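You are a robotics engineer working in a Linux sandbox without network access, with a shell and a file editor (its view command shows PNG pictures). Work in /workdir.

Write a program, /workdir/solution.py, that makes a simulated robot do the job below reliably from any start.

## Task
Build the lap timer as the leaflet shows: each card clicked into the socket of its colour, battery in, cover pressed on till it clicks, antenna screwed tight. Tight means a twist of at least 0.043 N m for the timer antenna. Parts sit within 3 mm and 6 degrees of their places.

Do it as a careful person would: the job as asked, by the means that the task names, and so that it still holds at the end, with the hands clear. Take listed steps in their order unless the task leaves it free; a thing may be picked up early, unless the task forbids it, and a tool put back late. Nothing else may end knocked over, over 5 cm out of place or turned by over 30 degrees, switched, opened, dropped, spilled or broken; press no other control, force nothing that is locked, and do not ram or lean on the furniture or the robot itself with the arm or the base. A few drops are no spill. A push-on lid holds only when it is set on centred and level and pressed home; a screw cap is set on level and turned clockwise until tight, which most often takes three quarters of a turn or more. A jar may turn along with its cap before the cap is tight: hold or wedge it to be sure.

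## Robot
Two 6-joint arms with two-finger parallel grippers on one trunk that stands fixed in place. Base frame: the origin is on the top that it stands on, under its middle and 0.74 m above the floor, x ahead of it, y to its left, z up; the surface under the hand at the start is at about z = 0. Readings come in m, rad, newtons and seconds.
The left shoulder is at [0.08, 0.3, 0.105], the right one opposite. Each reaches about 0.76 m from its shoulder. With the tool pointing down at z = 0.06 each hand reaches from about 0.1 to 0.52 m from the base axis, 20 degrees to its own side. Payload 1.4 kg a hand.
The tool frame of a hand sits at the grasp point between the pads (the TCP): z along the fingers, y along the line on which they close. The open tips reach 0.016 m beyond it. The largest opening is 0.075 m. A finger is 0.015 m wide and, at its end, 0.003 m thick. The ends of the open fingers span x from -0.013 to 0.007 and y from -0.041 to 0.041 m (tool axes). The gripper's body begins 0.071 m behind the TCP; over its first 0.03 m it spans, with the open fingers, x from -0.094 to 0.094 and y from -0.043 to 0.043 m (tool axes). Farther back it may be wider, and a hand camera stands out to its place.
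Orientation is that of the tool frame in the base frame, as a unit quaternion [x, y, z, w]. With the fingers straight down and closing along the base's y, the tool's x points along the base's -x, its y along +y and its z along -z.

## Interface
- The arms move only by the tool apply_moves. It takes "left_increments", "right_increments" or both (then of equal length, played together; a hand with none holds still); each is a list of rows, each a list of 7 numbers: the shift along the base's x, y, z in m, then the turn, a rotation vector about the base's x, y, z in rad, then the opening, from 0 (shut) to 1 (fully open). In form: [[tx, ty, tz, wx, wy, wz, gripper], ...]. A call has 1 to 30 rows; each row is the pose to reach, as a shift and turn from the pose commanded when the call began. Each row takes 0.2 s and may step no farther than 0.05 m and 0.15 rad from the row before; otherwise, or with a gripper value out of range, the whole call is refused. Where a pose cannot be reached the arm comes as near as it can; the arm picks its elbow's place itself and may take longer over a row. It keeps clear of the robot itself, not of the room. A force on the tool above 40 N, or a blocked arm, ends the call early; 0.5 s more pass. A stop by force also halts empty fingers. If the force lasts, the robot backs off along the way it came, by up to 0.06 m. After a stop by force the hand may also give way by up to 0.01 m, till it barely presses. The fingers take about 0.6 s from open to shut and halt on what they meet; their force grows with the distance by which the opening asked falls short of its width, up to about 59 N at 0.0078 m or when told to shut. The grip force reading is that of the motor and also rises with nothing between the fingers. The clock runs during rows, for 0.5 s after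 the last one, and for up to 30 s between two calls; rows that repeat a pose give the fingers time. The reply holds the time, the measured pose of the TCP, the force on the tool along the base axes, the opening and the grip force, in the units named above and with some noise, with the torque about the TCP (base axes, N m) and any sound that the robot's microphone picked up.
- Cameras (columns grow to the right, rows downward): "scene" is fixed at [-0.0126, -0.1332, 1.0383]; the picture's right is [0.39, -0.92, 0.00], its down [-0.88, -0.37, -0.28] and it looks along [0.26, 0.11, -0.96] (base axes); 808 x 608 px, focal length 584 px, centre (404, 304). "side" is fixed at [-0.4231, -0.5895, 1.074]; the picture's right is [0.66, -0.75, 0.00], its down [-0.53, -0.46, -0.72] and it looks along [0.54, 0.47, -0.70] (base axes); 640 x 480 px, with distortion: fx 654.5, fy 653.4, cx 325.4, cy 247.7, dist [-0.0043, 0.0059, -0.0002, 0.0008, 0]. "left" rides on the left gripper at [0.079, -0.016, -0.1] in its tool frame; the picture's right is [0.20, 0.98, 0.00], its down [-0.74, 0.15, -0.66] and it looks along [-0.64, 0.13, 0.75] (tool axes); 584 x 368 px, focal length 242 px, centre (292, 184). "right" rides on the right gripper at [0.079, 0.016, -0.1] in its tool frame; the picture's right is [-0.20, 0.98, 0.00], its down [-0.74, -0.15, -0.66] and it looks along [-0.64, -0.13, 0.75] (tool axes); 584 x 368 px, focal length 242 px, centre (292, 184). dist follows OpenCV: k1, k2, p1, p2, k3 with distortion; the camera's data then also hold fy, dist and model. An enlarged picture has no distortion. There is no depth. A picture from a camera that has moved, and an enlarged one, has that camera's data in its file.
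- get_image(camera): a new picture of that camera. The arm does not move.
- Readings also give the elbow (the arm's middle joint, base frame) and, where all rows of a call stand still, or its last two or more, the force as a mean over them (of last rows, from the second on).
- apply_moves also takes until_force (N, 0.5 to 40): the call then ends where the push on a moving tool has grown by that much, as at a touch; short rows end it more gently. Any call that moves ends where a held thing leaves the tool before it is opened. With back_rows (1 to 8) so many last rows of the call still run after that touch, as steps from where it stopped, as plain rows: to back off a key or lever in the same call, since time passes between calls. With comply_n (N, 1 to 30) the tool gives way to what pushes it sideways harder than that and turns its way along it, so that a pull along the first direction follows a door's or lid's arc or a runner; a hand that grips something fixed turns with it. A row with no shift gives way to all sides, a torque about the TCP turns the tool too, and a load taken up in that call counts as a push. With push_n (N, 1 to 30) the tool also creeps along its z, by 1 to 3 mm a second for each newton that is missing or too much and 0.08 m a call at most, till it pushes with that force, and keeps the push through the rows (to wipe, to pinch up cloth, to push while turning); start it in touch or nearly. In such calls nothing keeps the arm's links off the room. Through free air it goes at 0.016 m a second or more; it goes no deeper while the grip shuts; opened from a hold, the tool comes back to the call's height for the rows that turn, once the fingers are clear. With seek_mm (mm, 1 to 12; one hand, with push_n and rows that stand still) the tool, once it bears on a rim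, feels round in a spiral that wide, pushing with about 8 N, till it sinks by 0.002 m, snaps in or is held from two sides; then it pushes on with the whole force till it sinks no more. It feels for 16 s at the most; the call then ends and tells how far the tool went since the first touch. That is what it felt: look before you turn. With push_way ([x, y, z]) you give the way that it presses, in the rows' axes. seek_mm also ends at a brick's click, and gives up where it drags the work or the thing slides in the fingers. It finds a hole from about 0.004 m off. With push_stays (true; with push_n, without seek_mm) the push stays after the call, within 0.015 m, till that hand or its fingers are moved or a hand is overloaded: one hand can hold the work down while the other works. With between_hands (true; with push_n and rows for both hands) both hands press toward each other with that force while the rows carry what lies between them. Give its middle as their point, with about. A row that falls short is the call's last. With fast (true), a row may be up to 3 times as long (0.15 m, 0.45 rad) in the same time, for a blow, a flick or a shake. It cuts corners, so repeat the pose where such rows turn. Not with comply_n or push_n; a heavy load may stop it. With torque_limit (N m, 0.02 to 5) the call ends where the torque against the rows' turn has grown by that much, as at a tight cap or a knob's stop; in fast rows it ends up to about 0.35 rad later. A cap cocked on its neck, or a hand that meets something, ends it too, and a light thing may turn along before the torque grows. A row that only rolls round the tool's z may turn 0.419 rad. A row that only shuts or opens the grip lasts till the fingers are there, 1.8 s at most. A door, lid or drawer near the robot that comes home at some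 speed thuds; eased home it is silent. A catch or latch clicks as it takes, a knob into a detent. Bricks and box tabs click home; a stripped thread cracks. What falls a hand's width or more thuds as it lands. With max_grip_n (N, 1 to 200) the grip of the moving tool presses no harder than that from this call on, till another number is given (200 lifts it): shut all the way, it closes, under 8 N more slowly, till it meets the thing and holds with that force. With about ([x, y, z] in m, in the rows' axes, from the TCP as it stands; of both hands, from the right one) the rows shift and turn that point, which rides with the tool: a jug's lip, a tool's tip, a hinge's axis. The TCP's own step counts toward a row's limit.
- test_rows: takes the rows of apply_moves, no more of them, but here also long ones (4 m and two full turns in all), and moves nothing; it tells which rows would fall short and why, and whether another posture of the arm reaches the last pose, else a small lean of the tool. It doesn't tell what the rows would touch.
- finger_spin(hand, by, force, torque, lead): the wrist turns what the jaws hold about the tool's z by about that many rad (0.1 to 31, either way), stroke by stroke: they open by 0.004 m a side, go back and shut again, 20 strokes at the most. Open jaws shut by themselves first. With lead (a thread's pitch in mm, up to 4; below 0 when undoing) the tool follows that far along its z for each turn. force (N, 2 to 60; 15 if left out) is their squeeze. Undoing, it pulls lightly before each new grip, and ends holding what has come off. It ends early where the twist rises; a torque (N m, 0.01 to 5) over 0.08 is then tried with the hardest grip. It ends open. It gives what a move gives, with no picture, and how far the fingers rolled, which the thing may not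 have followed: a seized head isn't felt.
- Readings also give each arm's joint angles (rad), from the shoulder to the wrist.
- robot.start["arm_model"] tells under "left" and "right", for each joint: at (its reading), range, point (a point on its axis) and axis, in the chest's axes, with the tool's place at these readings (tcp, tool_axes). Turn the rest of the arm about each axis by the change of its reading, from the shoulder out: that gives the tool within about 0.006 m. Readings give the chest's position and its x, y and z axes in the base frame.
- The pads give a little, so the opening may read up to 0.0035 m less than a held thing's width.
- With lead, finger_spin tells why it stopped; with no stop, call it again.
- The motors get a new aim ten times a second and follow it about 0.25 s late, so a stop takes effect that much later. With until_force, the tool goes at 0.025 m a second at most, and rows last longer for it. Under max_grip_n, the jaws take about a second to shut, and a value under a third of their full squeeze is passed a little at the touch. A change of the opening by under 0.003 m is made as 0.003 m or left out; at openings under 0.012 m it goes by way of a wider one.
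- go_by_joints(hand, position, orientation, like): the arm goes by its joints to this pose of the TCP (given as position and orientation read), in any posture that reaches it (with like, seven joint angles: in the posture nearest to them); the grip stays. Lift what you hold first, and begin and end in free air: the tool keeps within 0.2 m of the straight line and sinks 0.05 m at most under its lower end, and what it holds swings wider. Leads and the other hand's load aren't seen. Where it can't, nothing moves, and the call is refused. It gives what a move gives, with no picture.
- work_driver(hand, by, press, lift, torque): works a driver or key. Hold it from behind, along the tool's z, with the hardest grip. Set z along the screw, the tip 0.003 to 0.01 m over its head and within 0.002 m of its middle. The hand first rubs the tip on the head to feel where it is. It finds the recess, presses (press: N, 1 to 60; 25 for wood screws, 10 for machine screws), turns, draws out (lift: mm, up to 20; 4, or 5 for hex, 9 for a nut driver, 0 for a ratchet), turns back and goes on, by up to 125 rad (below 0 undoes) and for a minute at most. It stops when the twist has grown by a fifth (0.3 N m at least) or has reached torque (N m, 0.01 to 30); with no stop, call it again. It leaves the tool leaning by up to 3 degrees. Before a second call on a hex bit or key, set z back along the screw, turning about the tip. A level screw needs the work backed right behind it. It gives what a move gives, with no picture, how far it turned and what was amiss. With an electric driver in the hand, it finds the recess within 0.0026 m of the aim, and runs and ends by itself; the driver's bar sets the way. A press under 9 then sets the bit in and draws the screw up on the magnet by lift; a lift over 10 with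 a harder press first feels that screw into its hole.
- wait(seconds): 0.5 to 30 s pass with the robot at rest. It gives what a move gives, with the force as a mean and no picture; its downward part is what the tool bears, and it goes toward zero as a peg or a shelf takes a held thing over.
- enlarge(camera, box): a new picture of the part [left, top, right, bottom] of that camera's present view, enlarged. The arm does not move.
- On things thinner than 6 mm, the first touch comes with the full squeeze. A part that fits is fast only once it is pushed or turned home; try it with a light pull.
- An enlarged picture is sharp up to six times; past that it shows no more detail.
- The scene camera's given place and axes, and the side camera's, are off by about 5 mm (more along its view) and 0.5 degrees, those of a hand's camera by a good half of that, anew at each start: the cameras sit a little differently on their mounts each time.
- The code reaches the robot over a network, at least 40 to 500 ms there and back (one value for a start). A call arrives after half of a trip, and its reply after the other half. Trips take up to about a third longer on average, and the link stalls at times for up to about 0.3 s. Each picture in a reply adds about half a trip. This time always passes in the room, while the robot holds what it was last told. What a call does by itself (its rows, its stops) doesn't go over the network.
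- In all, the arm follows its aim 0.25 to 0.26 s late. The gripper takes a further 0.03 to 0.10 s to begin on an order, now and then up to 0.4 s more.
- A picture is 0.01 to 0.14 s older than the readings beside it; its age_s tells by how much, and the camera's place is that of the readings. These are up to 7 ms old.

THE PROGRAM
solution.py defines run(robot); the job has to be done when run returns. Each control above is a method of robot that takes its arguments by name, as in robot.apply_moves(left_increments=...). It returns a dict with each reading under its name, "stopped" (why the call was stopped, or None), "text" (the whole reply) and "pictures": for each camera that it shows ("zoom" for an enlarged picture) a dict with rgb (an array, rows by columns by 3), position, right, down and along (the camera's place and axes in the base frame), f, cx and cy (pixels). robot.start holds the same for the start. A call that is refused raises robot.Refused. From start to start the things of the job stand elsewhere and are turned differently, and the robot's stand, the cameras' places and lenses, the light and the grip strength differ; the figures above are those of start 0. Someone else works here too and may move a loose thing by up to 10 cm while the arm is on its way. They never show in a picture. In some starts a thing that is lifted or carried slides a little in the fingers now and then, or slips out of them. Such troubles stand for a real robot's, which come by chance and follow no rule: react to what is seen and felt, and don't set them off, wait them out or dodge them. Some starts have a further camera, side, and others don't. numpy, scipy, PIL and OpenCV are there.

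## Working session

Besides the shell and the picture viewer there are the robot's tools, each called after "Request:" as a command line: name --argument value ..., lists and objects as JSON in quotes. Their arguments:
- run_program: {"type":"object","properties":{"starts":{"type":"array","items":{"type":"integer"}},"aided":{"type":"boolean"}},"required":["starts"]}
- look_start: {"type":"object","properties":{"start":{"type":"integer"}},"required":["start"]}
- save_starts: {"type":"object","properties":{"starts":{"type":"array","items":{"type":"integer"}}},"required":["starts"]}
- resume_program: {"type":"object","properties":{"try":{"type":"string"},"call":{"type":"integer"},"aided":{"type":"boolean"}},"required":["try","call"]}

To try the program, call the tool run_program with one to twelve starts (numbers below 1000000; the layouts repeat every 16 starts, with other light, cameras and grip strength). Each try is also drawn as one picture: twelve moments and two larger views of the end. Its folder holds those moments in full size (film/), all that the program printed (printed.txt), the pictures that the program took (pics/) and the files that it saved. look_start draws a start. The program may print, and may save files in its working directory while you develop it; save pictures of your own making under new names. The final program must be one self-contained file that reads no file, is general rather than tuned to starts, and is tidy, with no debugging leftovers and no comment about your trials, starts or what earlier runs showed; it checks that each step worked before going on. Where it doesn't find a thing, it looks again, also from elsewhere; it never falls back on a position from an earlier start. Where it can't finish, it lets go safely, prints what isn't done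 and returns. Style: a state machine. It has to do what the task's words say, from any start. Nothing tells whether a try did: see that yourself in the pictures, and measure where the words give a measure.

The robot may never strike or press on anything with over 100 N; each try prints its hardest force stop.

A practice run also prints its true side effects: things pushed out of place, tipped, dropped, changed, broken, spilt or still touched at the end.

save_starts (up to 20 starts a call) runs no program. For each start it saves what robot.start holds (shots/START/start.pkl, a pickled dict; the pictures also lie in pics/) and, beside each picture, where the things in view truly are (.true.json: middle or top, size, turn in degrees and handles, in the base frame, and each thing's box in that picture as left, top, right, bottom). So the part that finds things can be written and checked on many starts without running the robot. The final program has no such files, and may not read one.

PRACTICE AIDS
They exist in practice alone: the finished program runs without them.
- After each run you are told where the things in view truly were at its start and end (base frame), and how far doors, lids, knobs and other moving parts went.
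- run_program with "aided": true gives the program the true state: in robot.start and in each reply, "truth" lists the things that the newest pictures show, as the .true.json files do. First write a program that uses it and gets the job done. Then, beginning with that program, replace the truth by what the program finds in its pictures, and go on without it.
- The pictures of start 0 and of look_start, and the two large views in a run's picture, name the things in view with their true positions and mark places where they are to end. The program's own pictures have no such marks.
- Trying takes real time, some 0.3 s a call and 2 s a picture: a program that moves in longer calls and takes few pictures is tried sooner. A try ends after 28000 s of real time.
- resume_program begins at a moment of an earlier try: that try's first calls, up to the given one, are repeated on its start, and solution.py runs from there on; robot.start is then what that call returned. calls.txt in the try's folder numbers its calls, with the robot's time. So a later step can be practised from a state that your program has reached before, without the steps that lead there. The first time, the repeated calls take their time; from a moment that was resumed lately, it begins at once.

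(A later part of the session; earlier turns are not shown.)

```bash
cd /workdir && cat src/p7*.py
```

```text
# --------------------------------------------------------------------------------------------- job

State = enum.Enum('State', 'SURVEY CALIBRATE CHOOSE FIND APPROACH GRASP LAY_DOWN HAND_OVER '
                           'ALIGN PRESS SET_ON SCREW UNSCREW CHECK RECOVER FINISH')
MOST_VISITS = 10  # to any one state for any one part
TIGHTENING = .1  # N m, with a good margin over what counts as tight
LEAST_SCREWING = 10  # rad; an antenna that gets tight sooner is cross-threaded


class Job:
    """The state machine. Each state is the method of its name and returns the next state."""

    def __init__(self, robot):
        self.robot = robot
        self.timer, self.holder = make_timer(), make_holder()
        self.parts = [make_card(colour) for colour in CARD_COLOURS] + [make_battery(), make_cover(), make_antenna()]
        self.things = [self.timer, self.holder, *self.parts]
        self.arms = self.left, self.right = [Arm(robot, side, self.things) for side in ('left', 'right')]
        self.left.other, self.right.other = self.right, self.left
        self.eyes = Eyes(robot, self.arms, self.timer, self.things)
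        self.planner = Planner(self.left, self.right, self.timer, self.things)
        self.part = self.grip = self.seat = self.failed = None
        self.visits, self.rolled, self.felt_home = Counter(), 0, False

    def run(self, state=State.SURVEY):
        while state is not State.FINISH and self.visits[state, self.part] < MOST_VISITS:
            self.visits[state, self.part] += 1
            try:
                state = getattr(self, state.name.lower())()
            except (Trouble, self.robot.Refused) as trouble:
                print(f'Trying again, as {trouble}.')
                self.failed, state = self.failed if state is State.RECOVER else state, State.RECOVER
        self.finish()

    # Getting to know the bench

    def survey(self):
        """Folds the arms away and finds everything on the bench."""
        if self.eyes.overview is None:
            for arm in self.arms:
                arm.play(arm.spaced([arm.joints, arm.joints - (0, .14, 0, 0, 0, 0), REST], .04))
        self.eyes.look_over()
        if self.eyes.find([self.timer], thorough=False):
            raise Trouble('the timer is not in sight')
        self.eyes.anchor_fixed()
        self.eyes.look_over()
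        self.eyes.find_obstacles()
        self.eyes.find([self.holder, *self.parts], thorough=False)
        return State.CALIBRATE

    def calibrate(self):
        self.eyes.calibrate()
        return State.CHOOSE

    def choose(self):
        """Takes the next part in the leaflet's order, and follows any that have been moved."""
        waiting = [part for part in self.parts if not part.fitted]
        if not waiting:
            return State.FINISH
        self.part = waiting[0]
        moved = self.eyes.look_over([part for part in waiting if part.pose is not None])
        for part in moved:
            part.pose = None
        self.eyes.find(moved, thorough=False)
        return State.FIND if self.part.pose is None else State.APPROACH

    def find(self):
        """Looks for the part from everywhere. If it is not seen, it may not be lying as it should."""
        if self.eyes.find([self.part]):
            self.part.fallen = True
            raise Trouble(f'the {self.part.name} is not in sight')
        return State.APPROACH

    # Picking up

    def approach(self):
        """Brings a hand over the part and sees from there how it lies."""
        part = self.part
        for arm in self.arms:
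            arm.correction = arm.stand
        grip = self.grip = self.planner.best_grip(part)
        for _ in range(4):
            arm = grip.arm
            arm.other.rest()
            arm.opening = grip.opening
            arm.travel(arm.solve([shift(z=HOVER) @ grip.tool], spare=0)[0])
            seen = self.eyes.examine(self.eyes.on[arm], part, part.pose, 15 * MM)
            if seen.quality < .5:
                self.planner.avoid(grip)
                return State.FIND
            drift = seen.pose[:3, 3] - part.pose[:3, 3]
            trusted = np.array([np.linalg.norm(drift[:2]) < 15 * MM] * 2 + [abs(drift[Z]) < 9 * MM])
            local = frame(origin=-drift * trusted)
            part.pose, arm.correction = local @ seen.pose, local @ arm.correction
            grip = self.grip = self.planner.best_grip(part)
            distance, angle = apart(arm.tool, shift(z=HOVER) @ grip.tool)
            if grip.arm is arm and distance < 15 * MM and angle < 15 * DEG:
                return State.GRASP
        raise Trouble(f'there is no steady view of the {part.name}')

    def grasp(self):
        """Comes down, closes on the part and lifts it."""
        part, grip, arm = self.part, self.grip, self.grip.arm
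        arm.opening = grip.opening
        arm.settle(shift(z=part.bite + 8) @ grip.tool, 2.5 * MM)
        arm.glide(shift(z=1.5) @ grip.tool)
        arm.settle(grip.tool, 1.2 * MM)
        arm.grip(0, max_grip_n=part.squeeze)
        if abs(arm.width - grip.width + MM) > 4 * MM:
            part.fallen = True
            raise Trouble(f'the {arm.side} hand missed the {part.name}')
        arm.held, arm.in_hand, arm.held_width = part, grip.in_hand, grip.width
        arm.glide(shift(z=HOVER) @ grip.tool)
        self.eyes.measure_held(arm)
        arm.correction = arm.stand
        return self.onward(arm) if grip.direct else State.LAY_DOWN

    def onward(self, arm):
        return State.HAND_OVER if arm is self.right else State.ALIGN

    def lay_down(self):
        """Sets the part down where the proper hand can take it."""
        arm, part = self.left if self.left.held else self.right, self.part
        arm.other.rest()
        tool = self.planner.free_place(arm)
        arm.travel(arm.solve([shift(z=HOVER) @ tool])[0])
        self.eyes.measure_held(arm)
        tool = shift(z=.5 - carry(tool @ arm.in_hand, surface(arm.held))[:, Z].min() / MM) @ tool
        arm.glide(shift(z=2) @ tool)
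        with contextlib.suppress(Blocked):
            arm.settle(tool, 1.5 * MM)
        self.let_go(arm, 7 * MM)
        arm.glide(arm.tool @ shift(z=-20), shift(z=20) @ arm.tool @ shift(z=-20))
        part.fallen = part.pose[Z, Z] < .95
        part.pose = None if part.fallen else levelled(part.pose, part.height)
        return State.FIND if part.fallen else State.APPROACH

    @staticmethod
    def let_go(arm, gap):
        arm.held.pose, arm.held = arm.tool @ arm.in_hand, None
        arm.grip(arm.held_width + 2 * gap)

    def hand_over(self):
        """The left hand takes a card by its faces, or a fallen antenna by its knob, from the right hand."""
        left, right, part = self.left, self.right, self.part
        width = np.abs(part.taking[:3, Y]) @ (part.high - part.low)
        left.rest()
        giving, taking = self.planner.meeting()
        right.travel(giving)
        left.opening = width + 15 * MM
        left.travel(taking)
        self.eyes.measure_held(right)
        pose = right.tool @ right.in_hand
        for standoff in (22, 0):
            view = self.eyes.on[left].look(surroundings(part, pose, 14 * MM))
            seen = fit([view], part.shape, pose, (3, 3, 3, 1, 1, 1), enough=.6)
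            pose = seen.pose if seen.quality > .3 else pose
            left.settle(pose @ part.taking @ shift(z=-standoff), 3 * MM if standoff else MM)
        left.grip(0, max_grip_n=200 if part.kind == 'card' else part.squeeze)
        if abs(left.width - width + MM) > 4 * MM:
            raise Trouble(f'the left hand missed the {part.name}')
        self.let_go(right, 8 * MM)
        left.held, left.in_hand, left.held_width = part, inv(part.taking), width
        right.glide(right.tool @ shift(z=-STANDOFF))
        left.glide(left.tool @ shift(z=-20))
        self.eyes.measure_held(left)
        return State.ALIGN

    # Fitting

    def over_seat(self, height):
        """The left tool's pose that holds the part so many mm above its seat."""
        return shift(z=height) @ self.seat @ inv(self.left.in_hand)

    def height(self):
        """How many mm the part in the left hand is above its seat."""
        return ((self.left.tool @ self.left.in_hand)[Z, 3] - self.seat[Z, 3]) / MM

    def align(self):
        """Holds the part just over its seat, as seen from both hands."""
        part, left, right = self.part, self.left, self.right
        self.seat = self.planner.seat_for(part, left.in_hand)
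        if self.seat is None:
            return State.LAY_DOWN
        distance, angle = apart(left.tool, self.over_seat(lead_in(part)))
        if distance > 15 * MM or angle > 10 * DEG:
            right.rest()
            left.travel(left.solve([self.over_seat(lead_in(part))], spare=0)[0])
            lookout = self.planner.lookout(part, self.seat)
            if lookout is not None:
                right.travel(lookout)
        self.eyes.measure_held(left)
        left.settle(self.over_seat(lead_in(part) - 5), 4 * MM)
        left.glide(self.over_seat(part.engage + 7))
        for _ in range(4):
            seen = self.eyes.measure_at_timer(part, left.tool @ left.in_hand, self.eyes.doubt_in(left))
            if seen.quality < .35:
                raise Trouble(f'the {part.name} is not seen in the hand')
            left.in_hand = inv(left.tool) @ seen.pose
            distance, angle = apart(seen.pose, shift(z=part.engage + 5) @ self.seat)
            if distance < 3.5 * MM and angle < 2 * DEG:
                left.settle(self.over_seat(part.engage + 2), .5 * MM, left.in_hand)
                return State.SET_ON if part.kind == 'antenna' else State.PRESS
            left.settle(self.over_seat(part.engage + 5), 1.5 * MM)
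        raise Trouble(f'the {part.name} does not line up')

    def press(self):
        """Pushes the part home, and lets go of it there."""
        part, left = self.part, self.left
        left.heard = ''
        tucks = self.planner.tucks(part, self.seat) if part.tuck else []
        if tucks:
            way = tucks[(self.visits[State.PRESS, part] - 1) % len(tucks)]
            left.settle(way[0], MM, left.in_hand)
            if left.glide(*way[1:], step=MM):
                raise Trouble(f'the {part.name} could not be tucked in')
            log('   tucked', six(inv(self.seat) @ left.tool @ left.in_hand), left.reply['left_force'])
        left.glide(self.over_seat(0), step=2 * MM)
        log('   down', six(inv(self.seat) @ left.tool @ left.in_hand), left.reply['left_force'])
        if part.kind == 'battery' and self.height() > part.engage - 2:
            raise Trouble('the battery stands on the rim of its bay')
        for more, options in [(0, {}), (7, {})] + [(7, {'seek_mm': 3})] * (part.kind == 'card'):
            left.push(part.push + more, **options)
            log('   pushed', more, options, six(inv(self.seat) @ left.tool @ left.in_hand), left.reply['left_force'])
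            self.felt_home = self.height() < 2.5 and ('snap' in left.heard or 'click' in left.heard)
            if self.felt_home or part.kind == 'battery' and self.height() < 2.5:
                break
        height = self.height()
        left.ease_off()
        log('   eased', six(inv(self.seat) @ left.tool @ left.in_hand), left.reply['left_force'])
        if not self.felt_home and height > (2.5 if part.kind == 'battery' else 0):
            raise Trouble(f'the {part.name} did not go home')
        self.let_go(left, 4 * MM)
        log('   opened', six(inv(self.seat) @ left.tool @ left.in_hand), left.reply['left_force'])
        left.glide(shift(z=35) @ left.tool)
        return State.CHECK

    def set_on(self):
        """Lowers the antenna over its stud."""
        left = self.left
        left.glide(self.over_seat(0), step=2 * MM)
        left.push(self.part.push, rows=5)
        log('   pushed', six(inv(self.seat) @ left.tool @ left.in_hand), left.reply['left_force'])
        if self.height() > self.part.engage - 1.3:
            raise Trouble('the antenna did not go over its stud')
        self.rolled = 0
        return State.SCREW

    def spin(self, **options):
        """Spins the antenna with the left fingers, from a fresh hold unless they have one. Gives the reply."""
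        left = self.left
        if not left.held:
            left.grip(40 * MM)
            left.regain_aim()
            left.settle(self.over_seat(2), 2 * MM)
        left.held, self.part.pose = None, self.seat
        reply = self.robot.finger_spin(hand='left', force=20, **options)
        left.take(reply, freely=False)
        log('   spun', six(inv(self.seat) @ left.tool @ left.in_hand), reply['left_force'], reply['left_torque'], reply['left_width'])
        return reply

    def screw(self):
        """Spins the antenna on until the twist stalls the fingers twice."""
        left, stalls = self.left, 0
        for _ in range(12):
            reply = self.spin(by=4.5, torque=TIGHTENING, lead=1)
            self.rolled += reply['fingers rolled']
            stalls = stalls + 1 if 'twist' in (reply['stopped'] or '') and reply['fingers rolled'] < .7 else 0
            if stalls == 2:
                break
        if stalls < 2 or self.rolled < LEAST_SCREWING:
            return State.UNSCREW
        self.felt_home = True
        left.grip(40 * MM)
        left.regain_aim()
        left.glide(shift(z=35) @ left.tool)
        return State.CHECK

    def unscrew(self):
        """Takes off an antenna that has jammed early, or that turns without getting tight."""
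        part, left = self.part, self.left
        self.spin(by=-min(self.rolled, 20) - 4, lead=-1)
        left.grip(0, max_grip_n=part.squeeze)
        left.regain_aim()
        if left.width < left.held_width / 2:
            part.pose, part.fallen = None, True
            self.withdraw(left)
            return State.FIND
        left.held = part
        left.glide(shift(z=15) @ left.tool)
        self.eyes.measure_held(left)
        return State.ALIGN

    def check(self):
        """Sees that the part sits in its place. If it does not, it is taken up again."""
        part = self.part
        seen = self.eyes.measure_at_timer(part, self.seat, (3, 3, 3, 5, 5, 5))
        log('   check', seen.quality, six(inv(self.seat) @ seen.pose))
        distance, angle = apart(self.seat, seen.pose)
        in_place = distance < (5 if self.felt_home else 3) * MM and angle < 5.5 * DEG
        if in_place if seen.quality > .3 else self.felt_home:
            part.pose, part.fitted = self.seat, True
            return State.CHOOSE
        part.pose, part.fallen = seen.pose, True
        return State.APPROACH if seen.quality > .3 else State.FIND

    # When things go wrong

    def recover(self):
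        """Draws the hands back and picks the job up again from what they hold."""
        if self.part is None or self.failed in (State.SCREW, State.UNSCREW, State.CHECK):
            return self.failed
        if self.failed in (State.APPROACH, State.GRASP) and self.grip:
            self.planner.avoid(self.grip)
        for arm in self.arms:
            self.withdraw(arm)
        holder = next((arm for arm in self.arms if arm.held), None)
        if holder is None:
            return State.CHOOSE if self.part.fitted else State.FIND
        fit_to_go_on = self.planner.is_direct(holder, self.part, holder.in_hand) and self.failed is not State.LAY_DOWN
        return self.onward(holder) if fit_to_go_on and self.visits[self.onward(holder), self.part] % 3 else State.LAY_DOWN

    def withdraw(self, arm):
        """Opens an empty hand, and backs a hand away from whatever it is at."""
        if not arm.held and arm.opening == 0:
            arm.grip(min(arm.width + 16 * MM, FULL_OPENING))
        if arm.clearance(arm.joints) < 15 * MM:
            way = shift(z=30) @ arm.tool if arm.tool[Z, Z] < -.9 else arm.tool @ shift(z=-STANDOFF)
            if arm.solve([way], spare=.01) is not None:
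                arm.glide(way)

    def finish(self):
        """Leaves the hands empty and clear, and tells what is not done."""
        for arm in sorted(self.arms, key=lambda arm: not arm.held):
            with contextlib.suppress(Trouble, self.robot.Refused):
                self.withdraw(arm)
                if arm.held:
                    self.lay_down()
            with contextlib.suppress(Trouble, self.robot.Refused):
                arm.rest()
        missing = [part.name for part in self.parts if not part.fitted]
        print('Not fitted: ' + ', '.join(missing) + '.' if missing else 'The lap timer is built.')


def run(robot):
    Job(robot).run()
```

```bash
cd /workdir && cat src/p5*.py
```

```text
# -------------------------------------------------------------------------------------------- eyes

BENCH_AREA = ((-.06, -.48), (.58, .56))
NOTHING = Fit(None, 0., 0)


def better(*fits):
    return max(fits, key=lambda one: one.quality)


class Camera:
    """A fixed camera, or the one that rides on an arm."""

    def __init__(self, robot, name, arms, arm=None):
        self.robot, self.name, self.arms, self.arm = robot, name, arms, arm
        self.sample = robot.start['pictures'][name]
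        self.gains = white_balance(self.sample)
        self.correction, self.anchored = np.eye(4), False
        self.stated_mount = arm and arm.mount

    @property
    def pose(self):
        return self.arm.tool @ self.arm.mount if self.arm else self.correction @ camera_pose(self.sample)

    def look(self, points=None):
        """A view of all that the camera sees, or one enlarged on some points."""
        size = np.array(self.sample['rgb'].shape[1::-1])
        middle, half = size / 2, size / 2
        if points is not None:
            seen = carry(inv(self.pose), points)
            pixels = self.sample['f'] * seen[:, :2] / np.maximum(seen[:, 2:], 10 * MM) + (self.sample['cx'], self.sample['cy'])
            low, high = np.clip([pixels.min(0), pixels.max(0)], 0, size)
            half = size / 2 * max(((high - low) / size).max(), 1 / 6)
            middle = np.clip((low + high) / 2, half, size - half)
        corners = [int(round(k)) for k in (*(middle - half), *(middle + half))]
        picture = self.robot.enlarge(camera=self.name, box=corners)['pictures']['zoom']
        if self.arm:
            self.arm.joints = self.arm.inverse(camera_pose(picture) @ inv(self.stated_mount))
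        into = inv(self.pose)
        screens = [(hand_shape(arm.width), into @ arm.tool, MM if arm is self.arm else 3 * MM) for arm in self.arms]
        balls = np.hstack([balls for arm in self.arms if arm is not self.arm for balls in arm.balls(arm.joints)[1:]])[0]
        return View(picture, self.gains, self.pose, screens, np.c_[carry(into, balls[:, :3]), .8 * balls[:, 3]])


def surroundings(thing, pose, margin):
    """Points that frame a thing with a margin."""
    return (carry(pose, thing.shape.corners)[:, None] + margin * np.vstack([np.eye(3)[:2], -np.eye(3)[:2]])).reshape(-1, 3)


def vantages(arm, point, distances, bearings=(-180, 180), elevations=(35, 85), count=50):
    """Free postures in which the arm's camera has a point in view beyond its fingertips."""
    rng, found = arm.rng, []
    for _ in range(6000):
        ray = turn(Z, rng.uniform(*bearings) * DEG) @ turn(Y, -(90 + rng.uniform(*elevations)) * DEG)
        camera = frame(origin=point) @ ray @ turn(Z, rng.uniform(-np.pi, np.pi)) @ frame(origin=(0, 0, -rng.uniform(*distances)))
        tool = camera @ turn(X, -rng.uniform(18, 26) * DEG) @ inv(arm.mount)
        qs = arm.solve([tool], spare=.15) if tool[Z, Z] < -.3 and tool[Z, 3] > 70 * MM else None
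        if qs is not None and arm.clearance(qs) > 22 * MM:
            found.append(qs[0])
            if len(found) == count:
                break
    return found


def find_leaflets(view):
    """The leaflets: sheets of paper with bare wood before their feet and none showing through."""
    wood, paper, attitudes = likeness(view.rgb, 'wood'), likeness(view.rgb, 'white'), make_leaflet().attitudes
    feet = np.array([shift(x, y) @ yaw for x in range(350, 640, 6) for y in range(-620, 400, 10) for yaw in attitudes])

    def share(evidence, heights, ys=np.linspace(-200, 200, 15), ahead=0):
        points = MM * np.array([(LEAFLET_LEAN * z - ahead, y, z) for y in ys for z in heights])
        pixels = view.pixel(carry(inv(view.pose) @ feet, points))
        shown = view.shows(pixels)
        columns, rows = np.moveaxis(pixels.astype(int) * shown[..., None], -1, 0)
        return (np.sum(evidence[rows, columns] * shown, 1) + .5) / (shown.sum(1) + 1)

    scores = (share(wood, [0], ahead=9) * share(paper, [6, 12]) * share(1 - wood, [25, 50, 80]) ** 3
              * share(1 - paper, [2, 6, 10], ys=(-224, 224)))
    found = []
    while scores.max() > .28:
        found.append(make_leaflet())
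        found[-1].pose = feet[scores.argmax()]
        scores[np.abs(feet[:, Y, 3] - found[-1].pose[Y, 3]) < .42] = 0
    return found


class Eyes:
    """Finds and measures things, and calibrates the cameras and arms on the timer's base."""

    def __init__(self, robot, arms, timer, things):
        self.arms, self.timer, self.things = arms, timer, things
        self.fixed = [Camera(robot, name, arms) for name in ('scene', 'side') if name in robot.start['pictures']]
        self.on = {arm: Camera(robot, arm.side, arms, arm) for arm in arms}
        self.overview = None

    # Finding

    def examine(self, camera, thing, guess, slack):
        """Looks closely for a thing that rests within the slack of a guess. A fallen one may lie anyhow."""
        view = camera.look(surroundings(thing, guess, slack + 6 * MM))
        region, is_part = (guess[:2, 3] - slack, guess[:2, 3] + slack), isinstance(thing, Part)
        depth = 2 + 8 * np.linalg.norm(view.pose[:3, 3] - guess[:3, 3])
        lean = 8 if is_part else .5

        def matched(pose):
            return fit([view], thing.shape, pose, (7, 7, depth, lean, lean, 8), 1.8 * thing.cell / MM, enough=.85 if is_part else 0)

        def starts():
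            for attitudes in thing.stances:
                height = max(thing.height, thing.fallen * (guess[Z, 3] - attitudes[0][Z, 3]))
                for _, pose in search(view, thing.shape, region, height, attitudes, thing.cell / 2):
                    yield [pose, pose @ turn(Z, np.pi)] if thing is self.timer else [pose]
                if camera.arm and attitudes is thing.attitudes:
                    yield [guess]

        best = NOTHING
        for poses in starts():
            best = better(best, *(seen for seen in map(matched, poses) if seen.support > 40))
            if best.quality > .8:
                break
        if best is NOTHING:
            return best
        return best if camera.arm or thing is self.timer else best._replace(pose=self.set_down(thing, best.pose, view.pose[:3, 3]))

    def set_down(self, thing, pose, eye):
        """Slides a pose along the line of sight until the thing rests on the bench or on top of another one."""
        level = levelled(pose, pose[Z, 3])
        pose = level if apart(level, pose)[1] < 5 * DEG else pose
        points, ray = carry(pose, surface(thing)), (pose[:3, 3] - eye) / (eye[Z] - pose[Z, 3])
        others = [other for other in self.things if other is not thing and other.pose is not None]
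        moves = [ray * (points[:, Z].min() - height * MM) for height in range(0, 50, 2)]
        gaps = np.array([min(gaps_to_things(as_balls(points + move), others)) for move in moves])
        on_top = gaps[0] < -5 * MM and thing.fallen
        return frame(origin=moves[np.argmax(gaps > -MM) if on_top else 0]) @ pose

    def spot(self, camera, view, thing):
        """Tries the likeliest places in a wide view. Tells whether the thing was found."""
        best, enough, spacing = NOTHING, .4 if thing is self.timer else .6, .4 * np.linalg.norm(thing.high - thing.low)
        guesses = [guess for attitudes in thing.stances[:2]
                   for guess in search(view, thing.shape, BENCH_AREA, thing.height, attitudes, thing.cell, 5, spacing)]
        for _, guess in sorted(guesses, key=lambda guess: -guess[0])[:6]:
            best = better(best, self.examine(camera, thing, guess, 12 * MM))
            if best.quality > enough + .15:
                break
        if best.quality > enough:
            thing.pose = best.pose
        return best.quality > enough

    def outlooks(self, thorough):
        """Gives one camera after another, moving the arms so that each sees something new."""
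        for swing in (REST[0], .3):
            for arm in self.arms:
                arm.rest(swing)
            yield from self.fixed
        for arm in self.arms if thorough else ():
            arm.other.rest()
            for x, y in itertools.product((.12, .38), (.05, .25, .45)):
                for q in vantages(arm, (x, y * arm.sign, 0), (.25, .32), elevations=(55, 90), count=1):
                    arm.travel(q)
                    yield self.on[arm]

    def find(self, things, thorough=True):
        """Looks for things until all are found. Gives those that are not."""
        for camera in self.outlooks(thorough) if things else ():
            view = camera.look()
            things = [thing for thing in things if not self.spot(camera, view, thing)]
            if not things:
                break
        return things

    def find_obstacles(self):
        """Adds the thrust rig and the leaflets to the things."""
        rig = make_rig()
        for score, rig.pose in search(self.overview, rig.shape, ((.1, -.6), (.5, .6)), rig.height, rig.attitudes, rig.cell):
            self.things += [rig] * int(score > .08)
        self.things += find_leaflets(self.overview)

    def look_over(self, parts=()):
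        """Folds the arms away and looks over the bench. Gives the parts that have moved since the last such look."""
        for arm in self.arms:
            arm.rest()
        before, view = self.overview, self.fixed[0].look()
        self.overview, moved = view, []
        for part in parts:
            pixels = view.pixel(carry(inv(view.pose) @ part.pose, .8 * surface(part)))[None]
            if np.mean(np.linalg.norm(view.colours(pixels) - before.colours(pixels), axis=-1) > 40) > .1:
                moved.append(part)
        return moved

    # Calibrating

    def anchor_fixed(self):
        """Corrects the fixed cameras so that they show the timer level on the bench, all in one place."""
        self.timer.pose = levelled(self.timer.pose, self.timer.height)
        for camera in self.fixed:
            seen = self.examine(camera, self.timer, self.timer.pose, 30 * MM)
            if seen.quality > .4 and seen.support > 200 and apart(seen.pose, self.timer.pose)[1] < 5 * DEG:
                camera.correction, camera.anchored = self.timer.pose @ inv(seen.pose) @ camera.correction, True

    def find_fingers(self, arm):
        """Corrects where the hand's camera sits by the outline of the open fingers."""
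        camera = self.on[arm]
        close = camera.look(carry(arm.tool, [(0, y, z) for y in (-.055, .055) for z in (-.035, .025)]))
        views = [View(camera.sample, camera.gains, camera.stated_mount), close]
        close.pose, close.screens = camera.stated_mount, []
        result = fit(views, Shape(finger_solids(FULL_OPENING)), np.eye(4), (3, 3, 3, .25, .25, .25), enough=.7)
        if result.quality > .4:
            arm.mount = inv(result.pose) @ camera.stated_mount

    def calibrate(self):
        """Shows the timer to each hand from varied postures, and solves for the errors of joints and cameras."""
        first, sightings, mounts = self.timer.pose, [], {arm: arm.mount for arm in self.arms}
        for arm in self.arms:
            arm.other.rest()
            choice = vantages(arm, first[:3, 3], (.2, .28 if arm.sign > 0 else .38))
            chosen = []
            while choice and len(chosen) < 7:
                novelty = [min([np.linalg.norm(q - used) for used in chosen], default=-np.linalg.norm(q - arm.joints)) for q in choice]
                chosen.append(choice.pop(int(np.argmax(novelty))))
            for k in range(len(chosen)):
                with contextlib.suppress(Trouble):
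                    arm.travel(chosen.pop(int(np.argmin([np.linalg.norm(q - arm.joints) for q in chosen]))))
                if k == 0:
                    self.find_fingers(arm)
                    mounts[arm] = arm.mount
                seen = self.sight_timer(self.on[arm])
                if seen is not None:
                    sightings.append((arm, arm.joints, seen))
                    self.adjust(first, mounts, sightings)
            if sum(sighting[0] is arm for sighting in sightings) < 3:
                raise Trouble(f'the {arm.side} camera hardly sees the timer')

    def sight_timer(self, camera):
        """The timer's pose in a hand camera that is not calibrated yet, or None."""
        timer, middle = self.timer, self.timer.pose[:2, 3]
        view = camera.look(surroundings(timer, timer.pose, 25 * MM))
        attitudes = [frame(timer.pose[:3, :3]) @ turn(Z, angle * DEG) for angle in range(-8, 9, 2)]
        guesses = [pose for _, pose in search(view, timer.shape, (middle - .05, middle + .05), timer.height, attitudes, 2.5 * MM)]
        for guess in guesses + [timer.pose]:
            seen = fit([view], timer.shape, guess, (10, 10, 10, 2.5, 2.5, 2.5), 8, enough=.5)
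            if seen.quality > .5 and seen.support > 150:
                return inv(view.pose) @ seen.pose
        return None

    def adjust(self, timer, mounts, sightings):
        """Sets each arm's joint offsets, camera mount and stand so that all its sightings show the timer in place."""
        doubts = np.r_[np.repeat([.03, .0006, .005], (6, 3, 3)), .012, .012, .004, .005, .005, .012]
        arm = sightings[-1][0]

        def misfits(scaled):
            errors = scaled * doubts
            arm.offsets, arm.mount, arm.stand = errors[:6], twist(errors[6:12]) @ mounts[arm], twist(errors[12:])
            return np.concatenate([scaled] + [
                untwist(inv(timer) @ arm.stand @ arm.forward(q + arm.offsets) @ arm.mount @ seen)
                / (np.repeat([.8 * MM, .25 * DEG], 3) * np.linalg.norm(seen[:3, 3]) / .22) for by, q, seen in sightings if by is arm])

        misfits(least_squares(misfits, np.zeros(len(doubts)), loss='soft_l1', f_scale=2, xtol=1e-4, ftol=1e-4).x)
        arm.correction = arm.stand

    # Measuring

    @staticmethod
    def doubt_in(arm):
        """How a part may sit in the fingers, which centre it and square it along the line they close on."""
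        closing = np.abs(arm.in_hand[Y, :3]) > .7
        return np.r_[np.where(closing, 1, 4), np.where(closing, 7, 1.5)]

    def measure_held(self, arm):
        """Brings up to date how a part sits in the fingers."""
        part, guess = arm.held, arm.tool @ arm.in_hand
        view = self.on[arm].look(surroundings(part, guess, 10 * MM))
        seen = fit([view], part.shape, arm.tool @ arm.in_hand, self.doubt_in(arm))
        if seen.quality > .4 and seen.support > 20:
            arm.in_hand = inv(arm.tool) @ seen.pose

    def measure_at_timer(self, part, guess, doubt):
        """Fits a part near the timer. Each arm is first corrected so that its camera shows the timer in place."""
        fitted = [(thing.shape, thing.pose) for thing in self.things if thing.fitted and thing is not part]
        seat = self.timer.pose @ part.seats[0]
        points = np.vstack([surroundings(part, guess, 10 * MM), surroundings(part, shift(z=-15) @ seat, 25 * MM)])
        views = [camera.look(points) for camera in self.fixed if camera.anchored and part.kind in ('cover', 'antenna')]
        for arm in self.arms:
            if np.abs(arm.joints - REST).max() < .1:
                continue
            view = self.on[arm].look(points)
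            seen = fit([view], self.timer.shape, self.timer.pose, (3, 3, 3, .5, .5, .5), others=fitted + [(part.shape, guess)], enough=.45)
            if seen.quality > .3 and seen.support > 30:
                arm.correction = self.timer.pose @ inv(seen.pose) @ arm.correction
                view.pose = self.on[arm].pose
                views.append(view)
        guess = next((arm.tool @ arm.in_hand for arm in self.arms if arm.held), guess)
        return fit(views, part.shape, guess, doubt, others=fitted + [(self.timer.shape, self.timer.pose)], enough=.7)
```

```bash
cd /workdir && cat dev/orc.py dev/orc2.py dev/pl1.py dev/load.py dev/truth.py dev/sub.py; cat dev/exp.py
```

```text
from load import *
import re,collections
D=pickle.load(open(glob.glob('/workdir/runs/024_start2/oracle.pkl')[0],'rb'))
print(collections.Counter(re.sub(r'[-\d.]+','#',t)[:110] for *_,t in D).most_common(6))
ok=np.array(['short' not in t for *_,t in D]); last=np.array([bool(re.search(r'short: row %d \('%n,t)) for _,_,n,t in D]); body=np.array(['body' in t or 'itself' in t for *_,t in D])
room=np.array([d[1] for d in D]); Q=np.array([d[0] for d in D])
use=ok|(last&body); print(ok.sum(),(last&body).sum(),len(D))
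for lo in range(-40,45,10):
    k=use&(room>=lo)&(room<lo+10); print(lo,k.sum(),(k&~ok).sum())
pickle.dump((Q[use],ok[use],[D[i][3] for i in np.nonzero(use)[0]]),open('orc.pkl','wb'))
from pl1 import *
from scipy.optimize import minimize
import re
Q,ok,T=pickle.load(open('orc.pkl','rb')); job=setup(2); L=job.left
hand,fore,upper=L.balls(Q,opening=.04); HB=hand_balls(.04,1)
def G(a,b): return np.linalg.norm(a[:,:,None,:3]-b[:,None,:,:3],axis=-1)-a[:,:,None,3]-b[:,None,:,3]
g=G(hand,upper); room=g.min((1,2))*1000
import collections
C=collections.defaultdict(list)
for k in range(len(Q)):
    i,j=np.unravel_index(g[k].argmin(),g[k].shape); C[(tuple((HB[i,:3]*1000).round().astype(int).tolist()),int(j))].append((room[k],ok[k]))
for key,v in sorted(C.items(),key=lambda kv:-len(kv[1]))[:22]:
    v=np.array(v); a=v[v[:,1]==1,0]; b=v[v[:,1]==0,0]
    print(key,len(v),'ok min',np.sort(a)[:3].round(),'bad max',np.sort(b)[-3:].round())
from load import *
from truth import *
import os
class R:
    class Refused(Exception): pass
def setup(n):
    r=R(); r.start=start(n); job=Job(r); tr={}
    for k in range(n%16,56,16): tr={**truth(k),**tr}
    for a in job.arms: a.joints=a.aim=REST.copy()
    for t in job.things:
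        if t is job.timer: continue
        w=[x for name,x in tr.items() if t.name.split()[0] in name and 'broken' not in name and 'leaflet' not in name and 'thumb' not in name]
        if not w: print('no truth',t.name); continue
        w=w[0]; t.pose=frame(origin=(*w['centre'][:2],t.height))@turn(Z,w['yaw']*DEG)
        if getattr(t,'kind','')=='card':
            t.pose=t.pose@shift(-3.7)
            if w['tilt']!=90: t.pose[2,3]=w['centre'][2]+.001
    for name,w in tr.items():
        if 'leaflet' in name: t=make_leaflet(); t.pose=frame(origin=(*w['centre'][:2],0))@turn(Z,(w['yaw']+90)*DEG)@shift(-97); job.things.append(t)
        if 'guard' in name: t=make_rig(); t.pose=frame(origin=(*w['centre'][:2],.1)); job.things.append(t)
    TM=pickle.load(open('timers.pkl','rb')) if os.path.exists('timers.pkl') else {}
    if n%16 not in TM:
        best=[]
        for k in range(n%16,56,16):
          for cam in ('scene','side'):
            p=start(k)['pictures'][cam]; v=View(p,white_balance([p]),camera_pose(p)); best+=search(v,job.timer.shape,BENCH_AREA,0,job.timer.attitudes,job.timer.cell)
        P=max(best,key=lambda b:b[0])[1]; TM[n%16]=P@turn(Z,np.pi); pickle.dump(TM,open('timers.pkl','wb'))
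    job.timer.pose=TM[n%16]
    return job
def simulate(job):
    out=''; pl=job.planner
    for part in job.parts:
        if part.pose is None: continue
        out+=f' |{part.name[:3]}'
        try:
            for k in range(4):
                g=pl.best_grip(part); arm=g.arm; out+=f' {arm.side[0].upper()}{g.score:.0f}'+('' if g.tool[2,2]<-.99 else 't')
                arm.opening=arm.width=g.opening; q=arm.solve([shift(z=HOVER)@g.tool])[0]; arm.route(q); arm.joints=q
                arm.held,arm.in_hand=part,g.in_hand; arm.opening=0; arm.width=g.width
                if g.direct: break
                tool=pl.free_place(arm); arm.route(arm.solve([shift(z=HOVER)@tool])[0]); part.pose=tool@g.in_hand; arm.held=None; arm.joints=REST
            L,Rr=job.arms
            if part.kind=='card':
                a,b=pl.meeting(); Rr.route(a); Rr.joints=a; L.opening=L.width=.026; L.route(b); L.joints=b; Rr.held=None; Rr.joints=Rr.solve([Rr.tool@shift(z=-STANDOFF)])[0]; L.held,L.in_hand=part,inv(part.taking); L.opening=0; L.width=.011
            seat=pl.seat_for(part,L.in_hand)
            if seat is None: raise Trouble("no seat")
            pass; qs=L.solve(stroke(seat@inv(L.in_hand),(lead_in(part),0)),spare=0); Rr.route(REST); Rr.joints=REST; L.route(qs[0]); L.joints=qs[0]; q=pl.lookout(part,seat)
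            if q is None: out+=' NOLOOK'
            else: Rr.route(q); Rr.joints=q
            part.pose=seat; part.fitted=True
        except Trouble as e: out+=f' !!{e}'
        for a in job.arms: a.held=None; a.joints=REST
    return out
if __name__=='__main__':
  for n in map(int,sys.argv[1:]):
    job=setup(n); t0=time.time()
    print(n,job.timer.pose[:2,3].round(2),[len(vantages(a,job.timer.pose[:3,3],(.2,.28 if a.sign>0 else .38))) for a in job.arms],simulate(job),f'{time.time()-t0:.0f}s',flush=True)
import sys,pickle,time; sys.path.append('/workdir')
from mont import mont
import glob
for f in sorted(glob.glob('/workdir/src/p*.py')): exec(compile(open(f).read(),f,'exec'))
np.set_printoptions(precision=4,suppress=True,linewidth=200)
def draw(view,shape,pose,im=None,others=()):
    if im is None: im=np.clip(view.rgb,0,255).astype(np.uint8)[...,::-1].copy()
    placed=inv(view.pose)@pose; pts=shape.outline(inv(placed)[:3,3])[0]; seen=carry(placed,pts)
    keep=view.uncovered(seen,others)
    e=measure_edges(view,shape,pose,1*MM,others)
    if e is None: return im
    for u,o,k,s in zip(view.pixel(seen[keep]),*e[1:]):
        cv2.circle(im,tuple(int(a) for a in (u-.5)*16),12,(255,255,0) if k>.15 and abs(o)<max(1.2,.35*MM*s) else (255,0,255),-1,cv2.LINE_AA,4)
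    return im
import json,glob,pickle
def truth(n):
    out={}
    for f in sorted(glob.glob(f'/workdir/shots/{n}/**/*.true.json',recursive=True)):
        for t in json.load(open(f))['things']: out.setdefault(t['name']+('2' if t['name']=='black thumb nut' and t['name'] in out and out[t['name']]['centre']!=t['centre'] else ''),t)
    return out
def start(n): return pickle.load(open(f'/workdir/shots/{n}/start.pkl','rb'))
def sub(p,*pairs):
    p='/workdir/'+p; s=open(p).read()
    for a,b in pairs:
        assert s.count(a)==1,(p,a,s.count(a))
        s=s.replace(a,b)
    open(p,'w').write(s)
def run(robot):
    job = Job(robot); L = job.left; rng = np.random.default_rng(1)
    DBG['t0'] = time.time(); DBG['job'] = job
    L.grip(.04)
    L.play(L.spaced([L.joints, L.solve([shift(280, 260, 110) @ DOWN])[0]], .04))
    origin = L.forward(L.aim); data = []
    while len(data) < 800:
        a, r = rng.uniform(-2.2, 1.5), rng.uniform(60, 220)
        tool = shift(60 + r * np.cos(a), 300 + r * np.sin(a), rng.uniform(17, 110)) @ turn(Z, a + rng.uniform(-2.2, 2.2)) @ DOWN @ turn(Y, rng.choice([0, 0, 12, -12, 24, -24, 34, -34]) * DEG) @ turn(X, rng.choice([0, 0, 10, -10]) * DEG)
        qs = L.solve([tool], spare=.03)
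        if qs is None: continue
        h, _, u = L.balls(qs, opening=.04); room = gap_between(h, u) * 1000
        if not -40 < room < 45: continue
        out = L.solve([shift(70 * np.cos(a), 70 * np.sin(a), 30) @ tool], spare=.02)
        if out is None: continue
        way = list(L.forward(L.spaced([L.aim, out[0]], .1, .5))) + [tool]
        rows = [[*(p[:3, 3] - origin[:3, 3]).tolist(), *Rotation.from_matrix(p[:3, :3] @ origin[:3, :3].T).as_rotvec().tolist(), .53] for p in way]
        try: t = robot.test_rows(left_increments=rows)['text']
        except robot.Refused as e: continue
        data.append((qs[0], room, len(rows), t))
    pickle.dump(data, open('oracle.pkl', 'wb'))
```

```bash
cd /workdir && cat src/p2*.py
```

```text
# ------------------------------------------------------------------------------------------ vision

BENCH = np.array([170., 140., 105.])  # every camera is balanced so that the wood has this colour
HUES = {  # paint: hue in degrees, tolerance, least saturation
    'wood': (57, 18, .11), 'red': (-3, 22, .2), 'orange': (45, 24, .28), 'yellow': (80, 17, .27), 'gold': (75, 22, .27),
    'green': (145, 30, .15), 'board': (150, 45, .08), 'blue': (-128, 30, .15), 'purple': (-58, 30, .15)}
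NEUTRALS = {  # paint: brightness relative to the wood where it begins and is sure, most saturation
    'black': (.8, .55, .16), 'dark': (.7, .4, 1), 'white': (.6, .95, .135), 'grey': (.4, .6, .105)}

Fit = namedtuple('Fit', 'pose quality support')


def tints(rgb):
    r, g, b = np.moveaxis(rgb + 8, -1, 0)
    return (r - g) / (r + g), (g - b) / (g + b)


def likeness(rgb, paint):
    """How well balanced colours match a paint, from 0 to 1."""
    u, v = tints(rgb)
    saturation = np.hypot(u, v)
    if paint in NEUTRALS:
        begins, sure, most = NEUTRALS[paint]
        return ramp(rgb.mean(-1) / BENCH.mean(), begins, sure) * ramp(saturation, most + .03, most - .03)
    hue, tolerance, least = HUES[paint]
    off = np.abs((np.arctan2(v, u) / DEG - hue + 180) % 360 - 180)
    return ramp(off, tolerance + 8, tolerance - 4) * ramp(saturation, least - .04, least + .06)


def white_balance(picture):
    """Channel gains for one camera. The wood is the commonest likely tint where its picture shows the bench."""
    rows, columns = np.mgrid[:picture['rgb'].shape[0]:3, :picture['rgb'].shape[1]:3]
    camera = camera_pose(picture)
    rays = np.dstack([columns - picture['cx'], rows - picture['cy'], np.full(rows.shape, picture['f'])]) @ camera[:3, :3].T
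    spots = camera[:2, 3] + rays[..., :2] * camera[Z, 3] / np.maximum(-rays[..., Z:], 1)
    rgb = picture['rgb'][::3, ::3][np.all((spots > (.05, -.5)) & (spots < (.47, .5)), -1)].astype(float)
    rgb = rgb[rgb[:, 1] > 60]
    tint = np.transpose(tints(rgb))
    usual, trials = np.array(tints(BENCH)), tint[::len(tint) // 300 + 1]
    alike = np.linalg.norm(trials[:, None] - tint, axis=-1) < .04
    wood = alike[np.argmax(alike.sum(1) * np.exp(-np.sum((trials - usual) ** 2, 1) / .15 ** 2))]
    return BENCH / np.median(rgb[wood], 0)


class Solid:
    """A convex piece of one paint: the hull of its corners, rounded outward by a radius."""

    def __init__(self, corners, paint, radius=0., outlined=True):
        self.corners, self.paint, self.radius = np.array(corners, float) * MM, paint, radius * MM
        self.pitch = 4 if paint == 'dark' else 1.2
        hull = ConvexHull(self.corners)
        _, first, face = np.unique(hull.equations.round(5), axis=0, return_index=True, return_inverse=True)
        face = face.ravel()
        self.planes = hull.equations[first]
        self.edges = [(*self.corners[np.delete(triangle, k)], self.planes[face[i], :3], self.planes[face[j], :3])
                      for i, (triangle, near) in enumerate(zip(hull.simplices, hull.neighbors))
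                      for k, j in enumerate(near) if outlined and j > i and face[i] != face[j]]


def box(x, y, z, paint, radius=0., outlined=True):
    spans = [(min(span) + radius, max(span) - radius) for span in (x, y, z)]
    return Solid(list(itertools.product(*spans)), paint, radius, outlined)


def lathe(profile, paint, radius=0., x=0., sides=16, outlined=True):
    """A round piece about an upright axis, from (radius, height) pairs."""
    angles = np.arange(sides) * 2 * np.pi / sides
    return Solid([(x + r * np.cos(a), r * np.sin(a), z) for r, z in profile for a in angles], paint, radius, outlined)


class Shape:
    """What a thing looks like. The paint of its first solid is the one that is searched for."""

    def __init__(self, solids):
        self.solids = solids
        self.paints = np.array([solid.paint for solid in solids] + [''])
        self.corners = np.vstack([solid.corners for solid in solids])
        rows = []
        for k, solid in enumerate(solids):
            for a, b, left, right in solid.edges:
                length = np.linalg.norm(b - a)
                count = min(int(length / (solid.pitch * MM)), 24)
                rows += [(*(a + (b - a) * (i + 1) / (count + 1)), *((b - a) / length), *left, *right, solid.radius, k)
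                         for i in range(count)]
        rows = np.reshape(rows, (-1, 14))
        self.points, self.along, self.left, self.right = np.split(rows[:, :12], 4, axis=1)
        self.radius, self.owner = rows[:, 12:13], rows[:, 13].astype(int)

    def cast(self, eye, points, grow=0.):
        """For rays from the eye through points: the solid hit first (or -1) and where (1 is at the point)."""
        rays = points - eye
        first, which = np.full(len(points), np.inf), np.full(len(points), -1)
        for k, solid in enumerate(self.solids):
            slope = rays @ solid.planes[:, :3].T
            gap = .75 * solid.radius + grow - solid.planes[:, 3] - solid.planes[:, :3] @ eye
            cut = gap / np.where(np.abs(slope) < 1e-12, 1e-12, slope)
            enter, leave = np.where(slope < 0, cut, -np.inf).max(1), np.where(slope >= 0, cut, np.inf).min(1)
            hit = (enter < leave) & (enter > 0) & (enter < first)
            first[hit], which[hit] = enter[hit], k
        return which, first

    def outline(self, eye):
        """Points at which one paint ends as seen from the eye: place, tangent, normal and the two paints."""
        rays = self.points - eye
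        i = np.nonzero(np.sum(rays * self.left, 1) * np.sum(rays * self.right, 1) < 0)[0]
        out = np.cross(self.along[i], rays[i])
        out *= (np.sign(np.sum(out * (self.left[i] + self.right[i]), 1)) / np.linalg.norm(out, axis=1))[:, None]
        points = self.points[i] + out * self.radius[i]
        inner = self.cast(eye, points - out * (.5 * MM + .25 * self.radius[i]))[0]
        outer = self.cast(eye, points + out * .6 * MM)[0]
        shown = (inner == self.owner[i]) & (self.paints[inner] != self.paints[outer])
        return [a[shown] for a in (points, self.along[i], out, self.paints[inner], self.paints[outer])]


class View:
    """A picture with its camera's pose. Screens (shape, pose, margin) and balls, both in the camera's frame,
    hide parts of it."""

    def __init__(self, picture, gains, pose, screens=(), balls=np.zeros((0, 4))):
        self.rgb = cv2.GaussianBlur((picture['rgb'] * gains).astype(np.float32), (0, 0), .8)
        self.focal = np.array([picture['f'], picture.get('fy') or picture['f']])
        self.centre = np.array([picture['cx'], picture['cy']])
        self.size = np.array(self.rgb.shape[1::-1])
        self.pose, self.screens, self.balls = pose, list(screens), balls

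    def pixel(self, seen):
        """Where points in the camera's frame lie in the picture."""
        return self.centre + self.focal * seen[..., :2] / np.maximum(seen[..., 2:], MM)

    def shows(self, pixels, border=2):
        return np.all((pixels > border) & (pixels < self.size - border), -1)

    def uncovered(self, seen, others=()):
        """Which points, given in the camera's frame, are in the picture with nothing before them."""
        distance = np.linalg.norm(seen, axis=1, keepdims=True)
        along = seen / distance @ self.balls[:, :3].T
        behind = (along > 0) & (along < distance) & (np.sum(self.balls[:, :3] ** 2, 1) - along ** 2 < self.balls[:, 3] ** 2)
        free = self.shows(self.pixel(seen), 4) & (seen[:, Z] > 20 * MM) & ~behind.any(1)
        for screen, place, margin in self.screens + [(shape, inv(self.pose) @ pose, .5 * MM) for shape, pose in others]:
            free &= screen.cast(inv(place)[:3, 3], carry(inv(place), seen), margin)[1] > 1
        return free

    def colours(self, pixels):
        pixels = np.clip(pixels - .5, -10, 10000).astype(np.float32)
        return cv2.remap(self.rgb, pixels[..., 0], pixels[..., 1], cv2.INTER_LINEAR, borderMode=cv2.BORDER_REPLICATE)


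def camera_pose(picture):
    axes = np.array([picture['right'], picture['down'], picture['along']]).T
    return frame(Rotation.from_matrix(axes).as_matrix(), picture['position'])


def measure_edges(view, shape, pose, reach, others):
    """Looks across the expected outline for the real one. Gives, for each point, how it moves with the
    pose (pixels per twist), how far off it is (pixels), how clear it is, and the pixels per metre."""
    placed = inv(view.pose) @ pose
    points, along, out, inner, outer = shape.outline(inv(placed)[:3, 3])
    seen = carry(placed, points)
    keep = view.uncovered(seen, others)
    if keep.sum() < 6:
        return None
    points, along, out, inner, outer, seen = (a[keep] for a in (points, along, out, inner, outer, seen))
    pixels = view.pixel(seen)
    tangent = view.pixel(carry(placed, points + .1 * MM * along)) - pixels
    tangent /= np.linalg.norm(tangent, axis=1, keepdims=True) + 1e-12
    normal = tangent @ [[0, 1], [-1, 0]]
    normal *= np.sign(np.sum(normal * (view.pixel(carry(placed, points + .1 * MM * out)) - pixels), 1))[:, None]

    scale = view.focal[0] / np.median(seen[:, Z])
    far = int(np.clip(reach * scale, 3, 60))
    steps = np.arange(-far - 3, far + 4)
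    lines = pixels[:, None] + normal[:, None] * steps[:, None]
    rgb = np.mean([view.colours(lines + k * tangent[:, None]) for k in (-1.5, 0, 1.5)], 0)
    contrast = np.linalg.norm(rgb[:, 3:-1] - rgb[:, 1:-3], axis=-1)
    before, after = (rgb[:, :-6] + rgb[:, 1:-5]) / 2, (rgb[:, 6:] + rgb[:, 5:-1]) / 2
    here = contrast[:, 1:-1]
    clear = np.minimum(here / (12 + .12 * before.mean(-1)), 1) * view.shows(lines[:, 3:-3])
    clear *= (here >= contrast[:, :-2]) & (here > contrast[:, 2:])
    for paint in set(inner):
        k = inner == paint
        if paint == 'dark':
            clear[k] *= ramp(before[k].sum(-1) / (after[k].sum(-1) + 1), .9, .7)
        else:
            clear[k] *= likeness(before[k], paint) * (1 - .85 * likeness(after[k], paint))
    for paint in set(outer) - {''}:
        k = outer == paint
        clear[k] *= .4 + .6 * likeness(after[k], paint)
    i, j = np.arange(len(points)), np.argmax(clear * np.exp(-.5 * (steps[3:-3] / far) ** 2) * (1 + here / 200), 1)
    a, b, c = (contrast[i, j + k] for k in range(3))
    off = steps[3:-3][j] + np.clip(.5 * (a - c) / np.minimum(a - 2 * b + c, -1e-6), -.5, .5)

    pull = np.c_[normal, -np.sum(normal * seen[:, :2], 1) / seen[:, Z]] * view.focal[0] / seen[:, 2:] @ placed[:3, :3]
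    return np.c_[pull, np.cross(points, pull)], off, clear[i, j], np.full(len(off), scale)


def converge(views, shape, guess, pose, freedom, reach, others):
    """Moves a shape from a pose until its outline matches the views, looking less far in each round."""
    for far in np.r_[np.geomspace(reach, .8, 7), .8]:
        found = [measure_edges(view, shape, pose, far * MM, others) for view in views]
        if not any(found):
            return Fit(guess, 0., 0)
        slope, off, clear, scale = (np.concatenate(a) for a in zip(*filter(None, found)))
        drift, step = untwist(inv(guess) @ pose), np.zeros(6)
        for width in np.geomspace(max(.7 * far, .2), .2, 6):
            noise = np.maximum(.7, width * MM * scale)
            weight = clear / (1 + ((off - slope @ step) / noise) ** 2) ** 2 / (2 * noise) ** 2
            step = np.linalg.solve(slope.T @ (slope * weight[:, None]) + np.diag(freedom ** -2),
                                   slope.T @ (weight * off) - drift / freedom ** 2)
        pose = pose @ twist(step)
    good = (clear > .15) & (np.abs(off - slope @ step) < np.maximum(1.2, .35 * MM * scale))
    return Fit(pose, good.mean(), int(good.sum()))


def fit(views, shape, guess, doubt, reach=6, others=(), enough=.85):
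    """The pose in which a shape matches the views. The doubt about the guess is along and about its own
    axes (mm, degrees), and others may hide the shape. A poor match is tried again from around the guess."""
    freedom = np.array(doubt) * np.repeat([MM, DEG], 3)
    best = converge(views, shape, guess, guess, freedom, reach, others)
    for factor, axis in itertools.product((1, -1, 2, -2), np.nonzero(np.array(doubt) >= 3)[0]):
        if best.quality > enough:
            break
        trial = converge(views, shape, guess, guess @ twist(factor * freedom * np.eye(6)[axis]), freedom, reach, others)
        if trial.quality > best.quality + .06 and trial.support > best.support:
            best = trial
    return best


def grid(half, cell):
    xs, ys = np.meshgrid(*(np.arange(-round(h / cell), round(h / cell) + 1) * cell for h in half))
    return np.stack([xs, ys, 0 * xs], -1)


def match_tile(view, shape, centre, half, attitudes, cell):
    """Slides the shape over a level patch. Gives for each place its best score, attitude and position."""
    eye = view.pose[:3, 3] - centre

    def shadow(points):
        return (eye + (points - eye) * eye[Z] / np.maximum(eye[Z] - points[:, Z:], 20 * MM))[:, :2]

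    rim = max(round(6 * MM / cell), 3)
    extent = np.max([np.abs(shadow(carry(attitude, shape.corners))).max(0) for attitude in attitudes], 0)
    columns, rows = (np.minimum(extent, .4) / cell).astype(int) + rim + 2
    area = grid(half + cell * np.array([columns, rows]), cell) + centre
    seen = carry(inv(view.pose), area)
    rgb, shown = view.colours(view.pixel(seen)), view.shows(view.pixel(seen)) & (seen[..., Z] > 20 * MM)
    paints = list(dict.fromkeys(shape.paints[:-1]))
    maps = [(likeness(rgb, paint) * shown).astype(np.float32) for paint in paints + ['wood']]
    if maps[0].sum() < 10:
        return None

    def share(evidence, mask):
        return cv2.matchTemplate(evidence, (mask / max(mask.sum(), 1)).astype(np.float32), cv2.TM_CCORR)

    scores = []
    for attitude in attitudes:
        stencil = np.zeros((2 * rows + 1, 2 * columns + 1), np.uint8)
        for solid in sorted(shape.solids, key=lambda solid: attitude[Z, :3] @ solid.corners.mean(0)):
            hull = cv2.convexHull((16 * (shadow(carry(attitude, solid.corners)) / cell + (columns, rows))).astype(np.int32))
            cv2.fillConvexPoly(stencil, hull, 1 + paints.index(solid.paint), shift=4)
        around = cv2.dilate(stencil, np.ones((2 * rim + 1,) * 2)).astype(bool) & ~cv2.dilate(stencil, None).astype(bool)
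        score = share(maps[0], stencil == 1) * (1 - share(maps[0], around)) * (.2 + .8 * share(maps[-1], around))
        others = [k for k in range(1, len(paints)) if np.any(stencil == k + 1)]
        if others:
            score *= .3 + .7 * np.mean([share(maps[k], stencil == k + 1) for k in others], 0)
        scores.append(score)
    return np.max(scores, 0).ravel(), np.argmax(scores, 0).ravel(), area[rows:-rows, columns:-columns].reshape(-1, 3)


def search(view, shape, region, height, attitudes, cell, keep=1, spacing=15 * MM):
    """The best (score, pose) pairs for a shape whose origin lies at a height within a region (low, high)."""
    low, high = np.array(region, float)
    depth = max(np.abs(carry(attitude, shape.corners)[:, Z]).max() for attitude in attitudes)
    counts = np.ceil((high - low) / max(3 * cell * (view.pose[Z, 3] - height) / depth, .1)).astype(int)
    half = (high - low) / counts / 2
    centres = [np.r_[low + half * (2 * np.array(k) + 1), height] for k in np.ndindex(*counts)]
    tiles = list(filter(None, (match_tile(view, shape, centre, half, attitudes, cell) for centre in centres)))
    if not tiles:
        return []
    scores, chosen, places = (np.concatenate(a) for a in zip(*tiles))
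    found = []
    while len(found) < keep and scores.max() > .04:
        best = scores.argmax()
        found.append((scores[best], frame(origin=places[best]) @ attitudes[chosen[best]]))
        scores[np.linalg.norm(places - places[best], axis=1) < spacing] = 0
    return found
```

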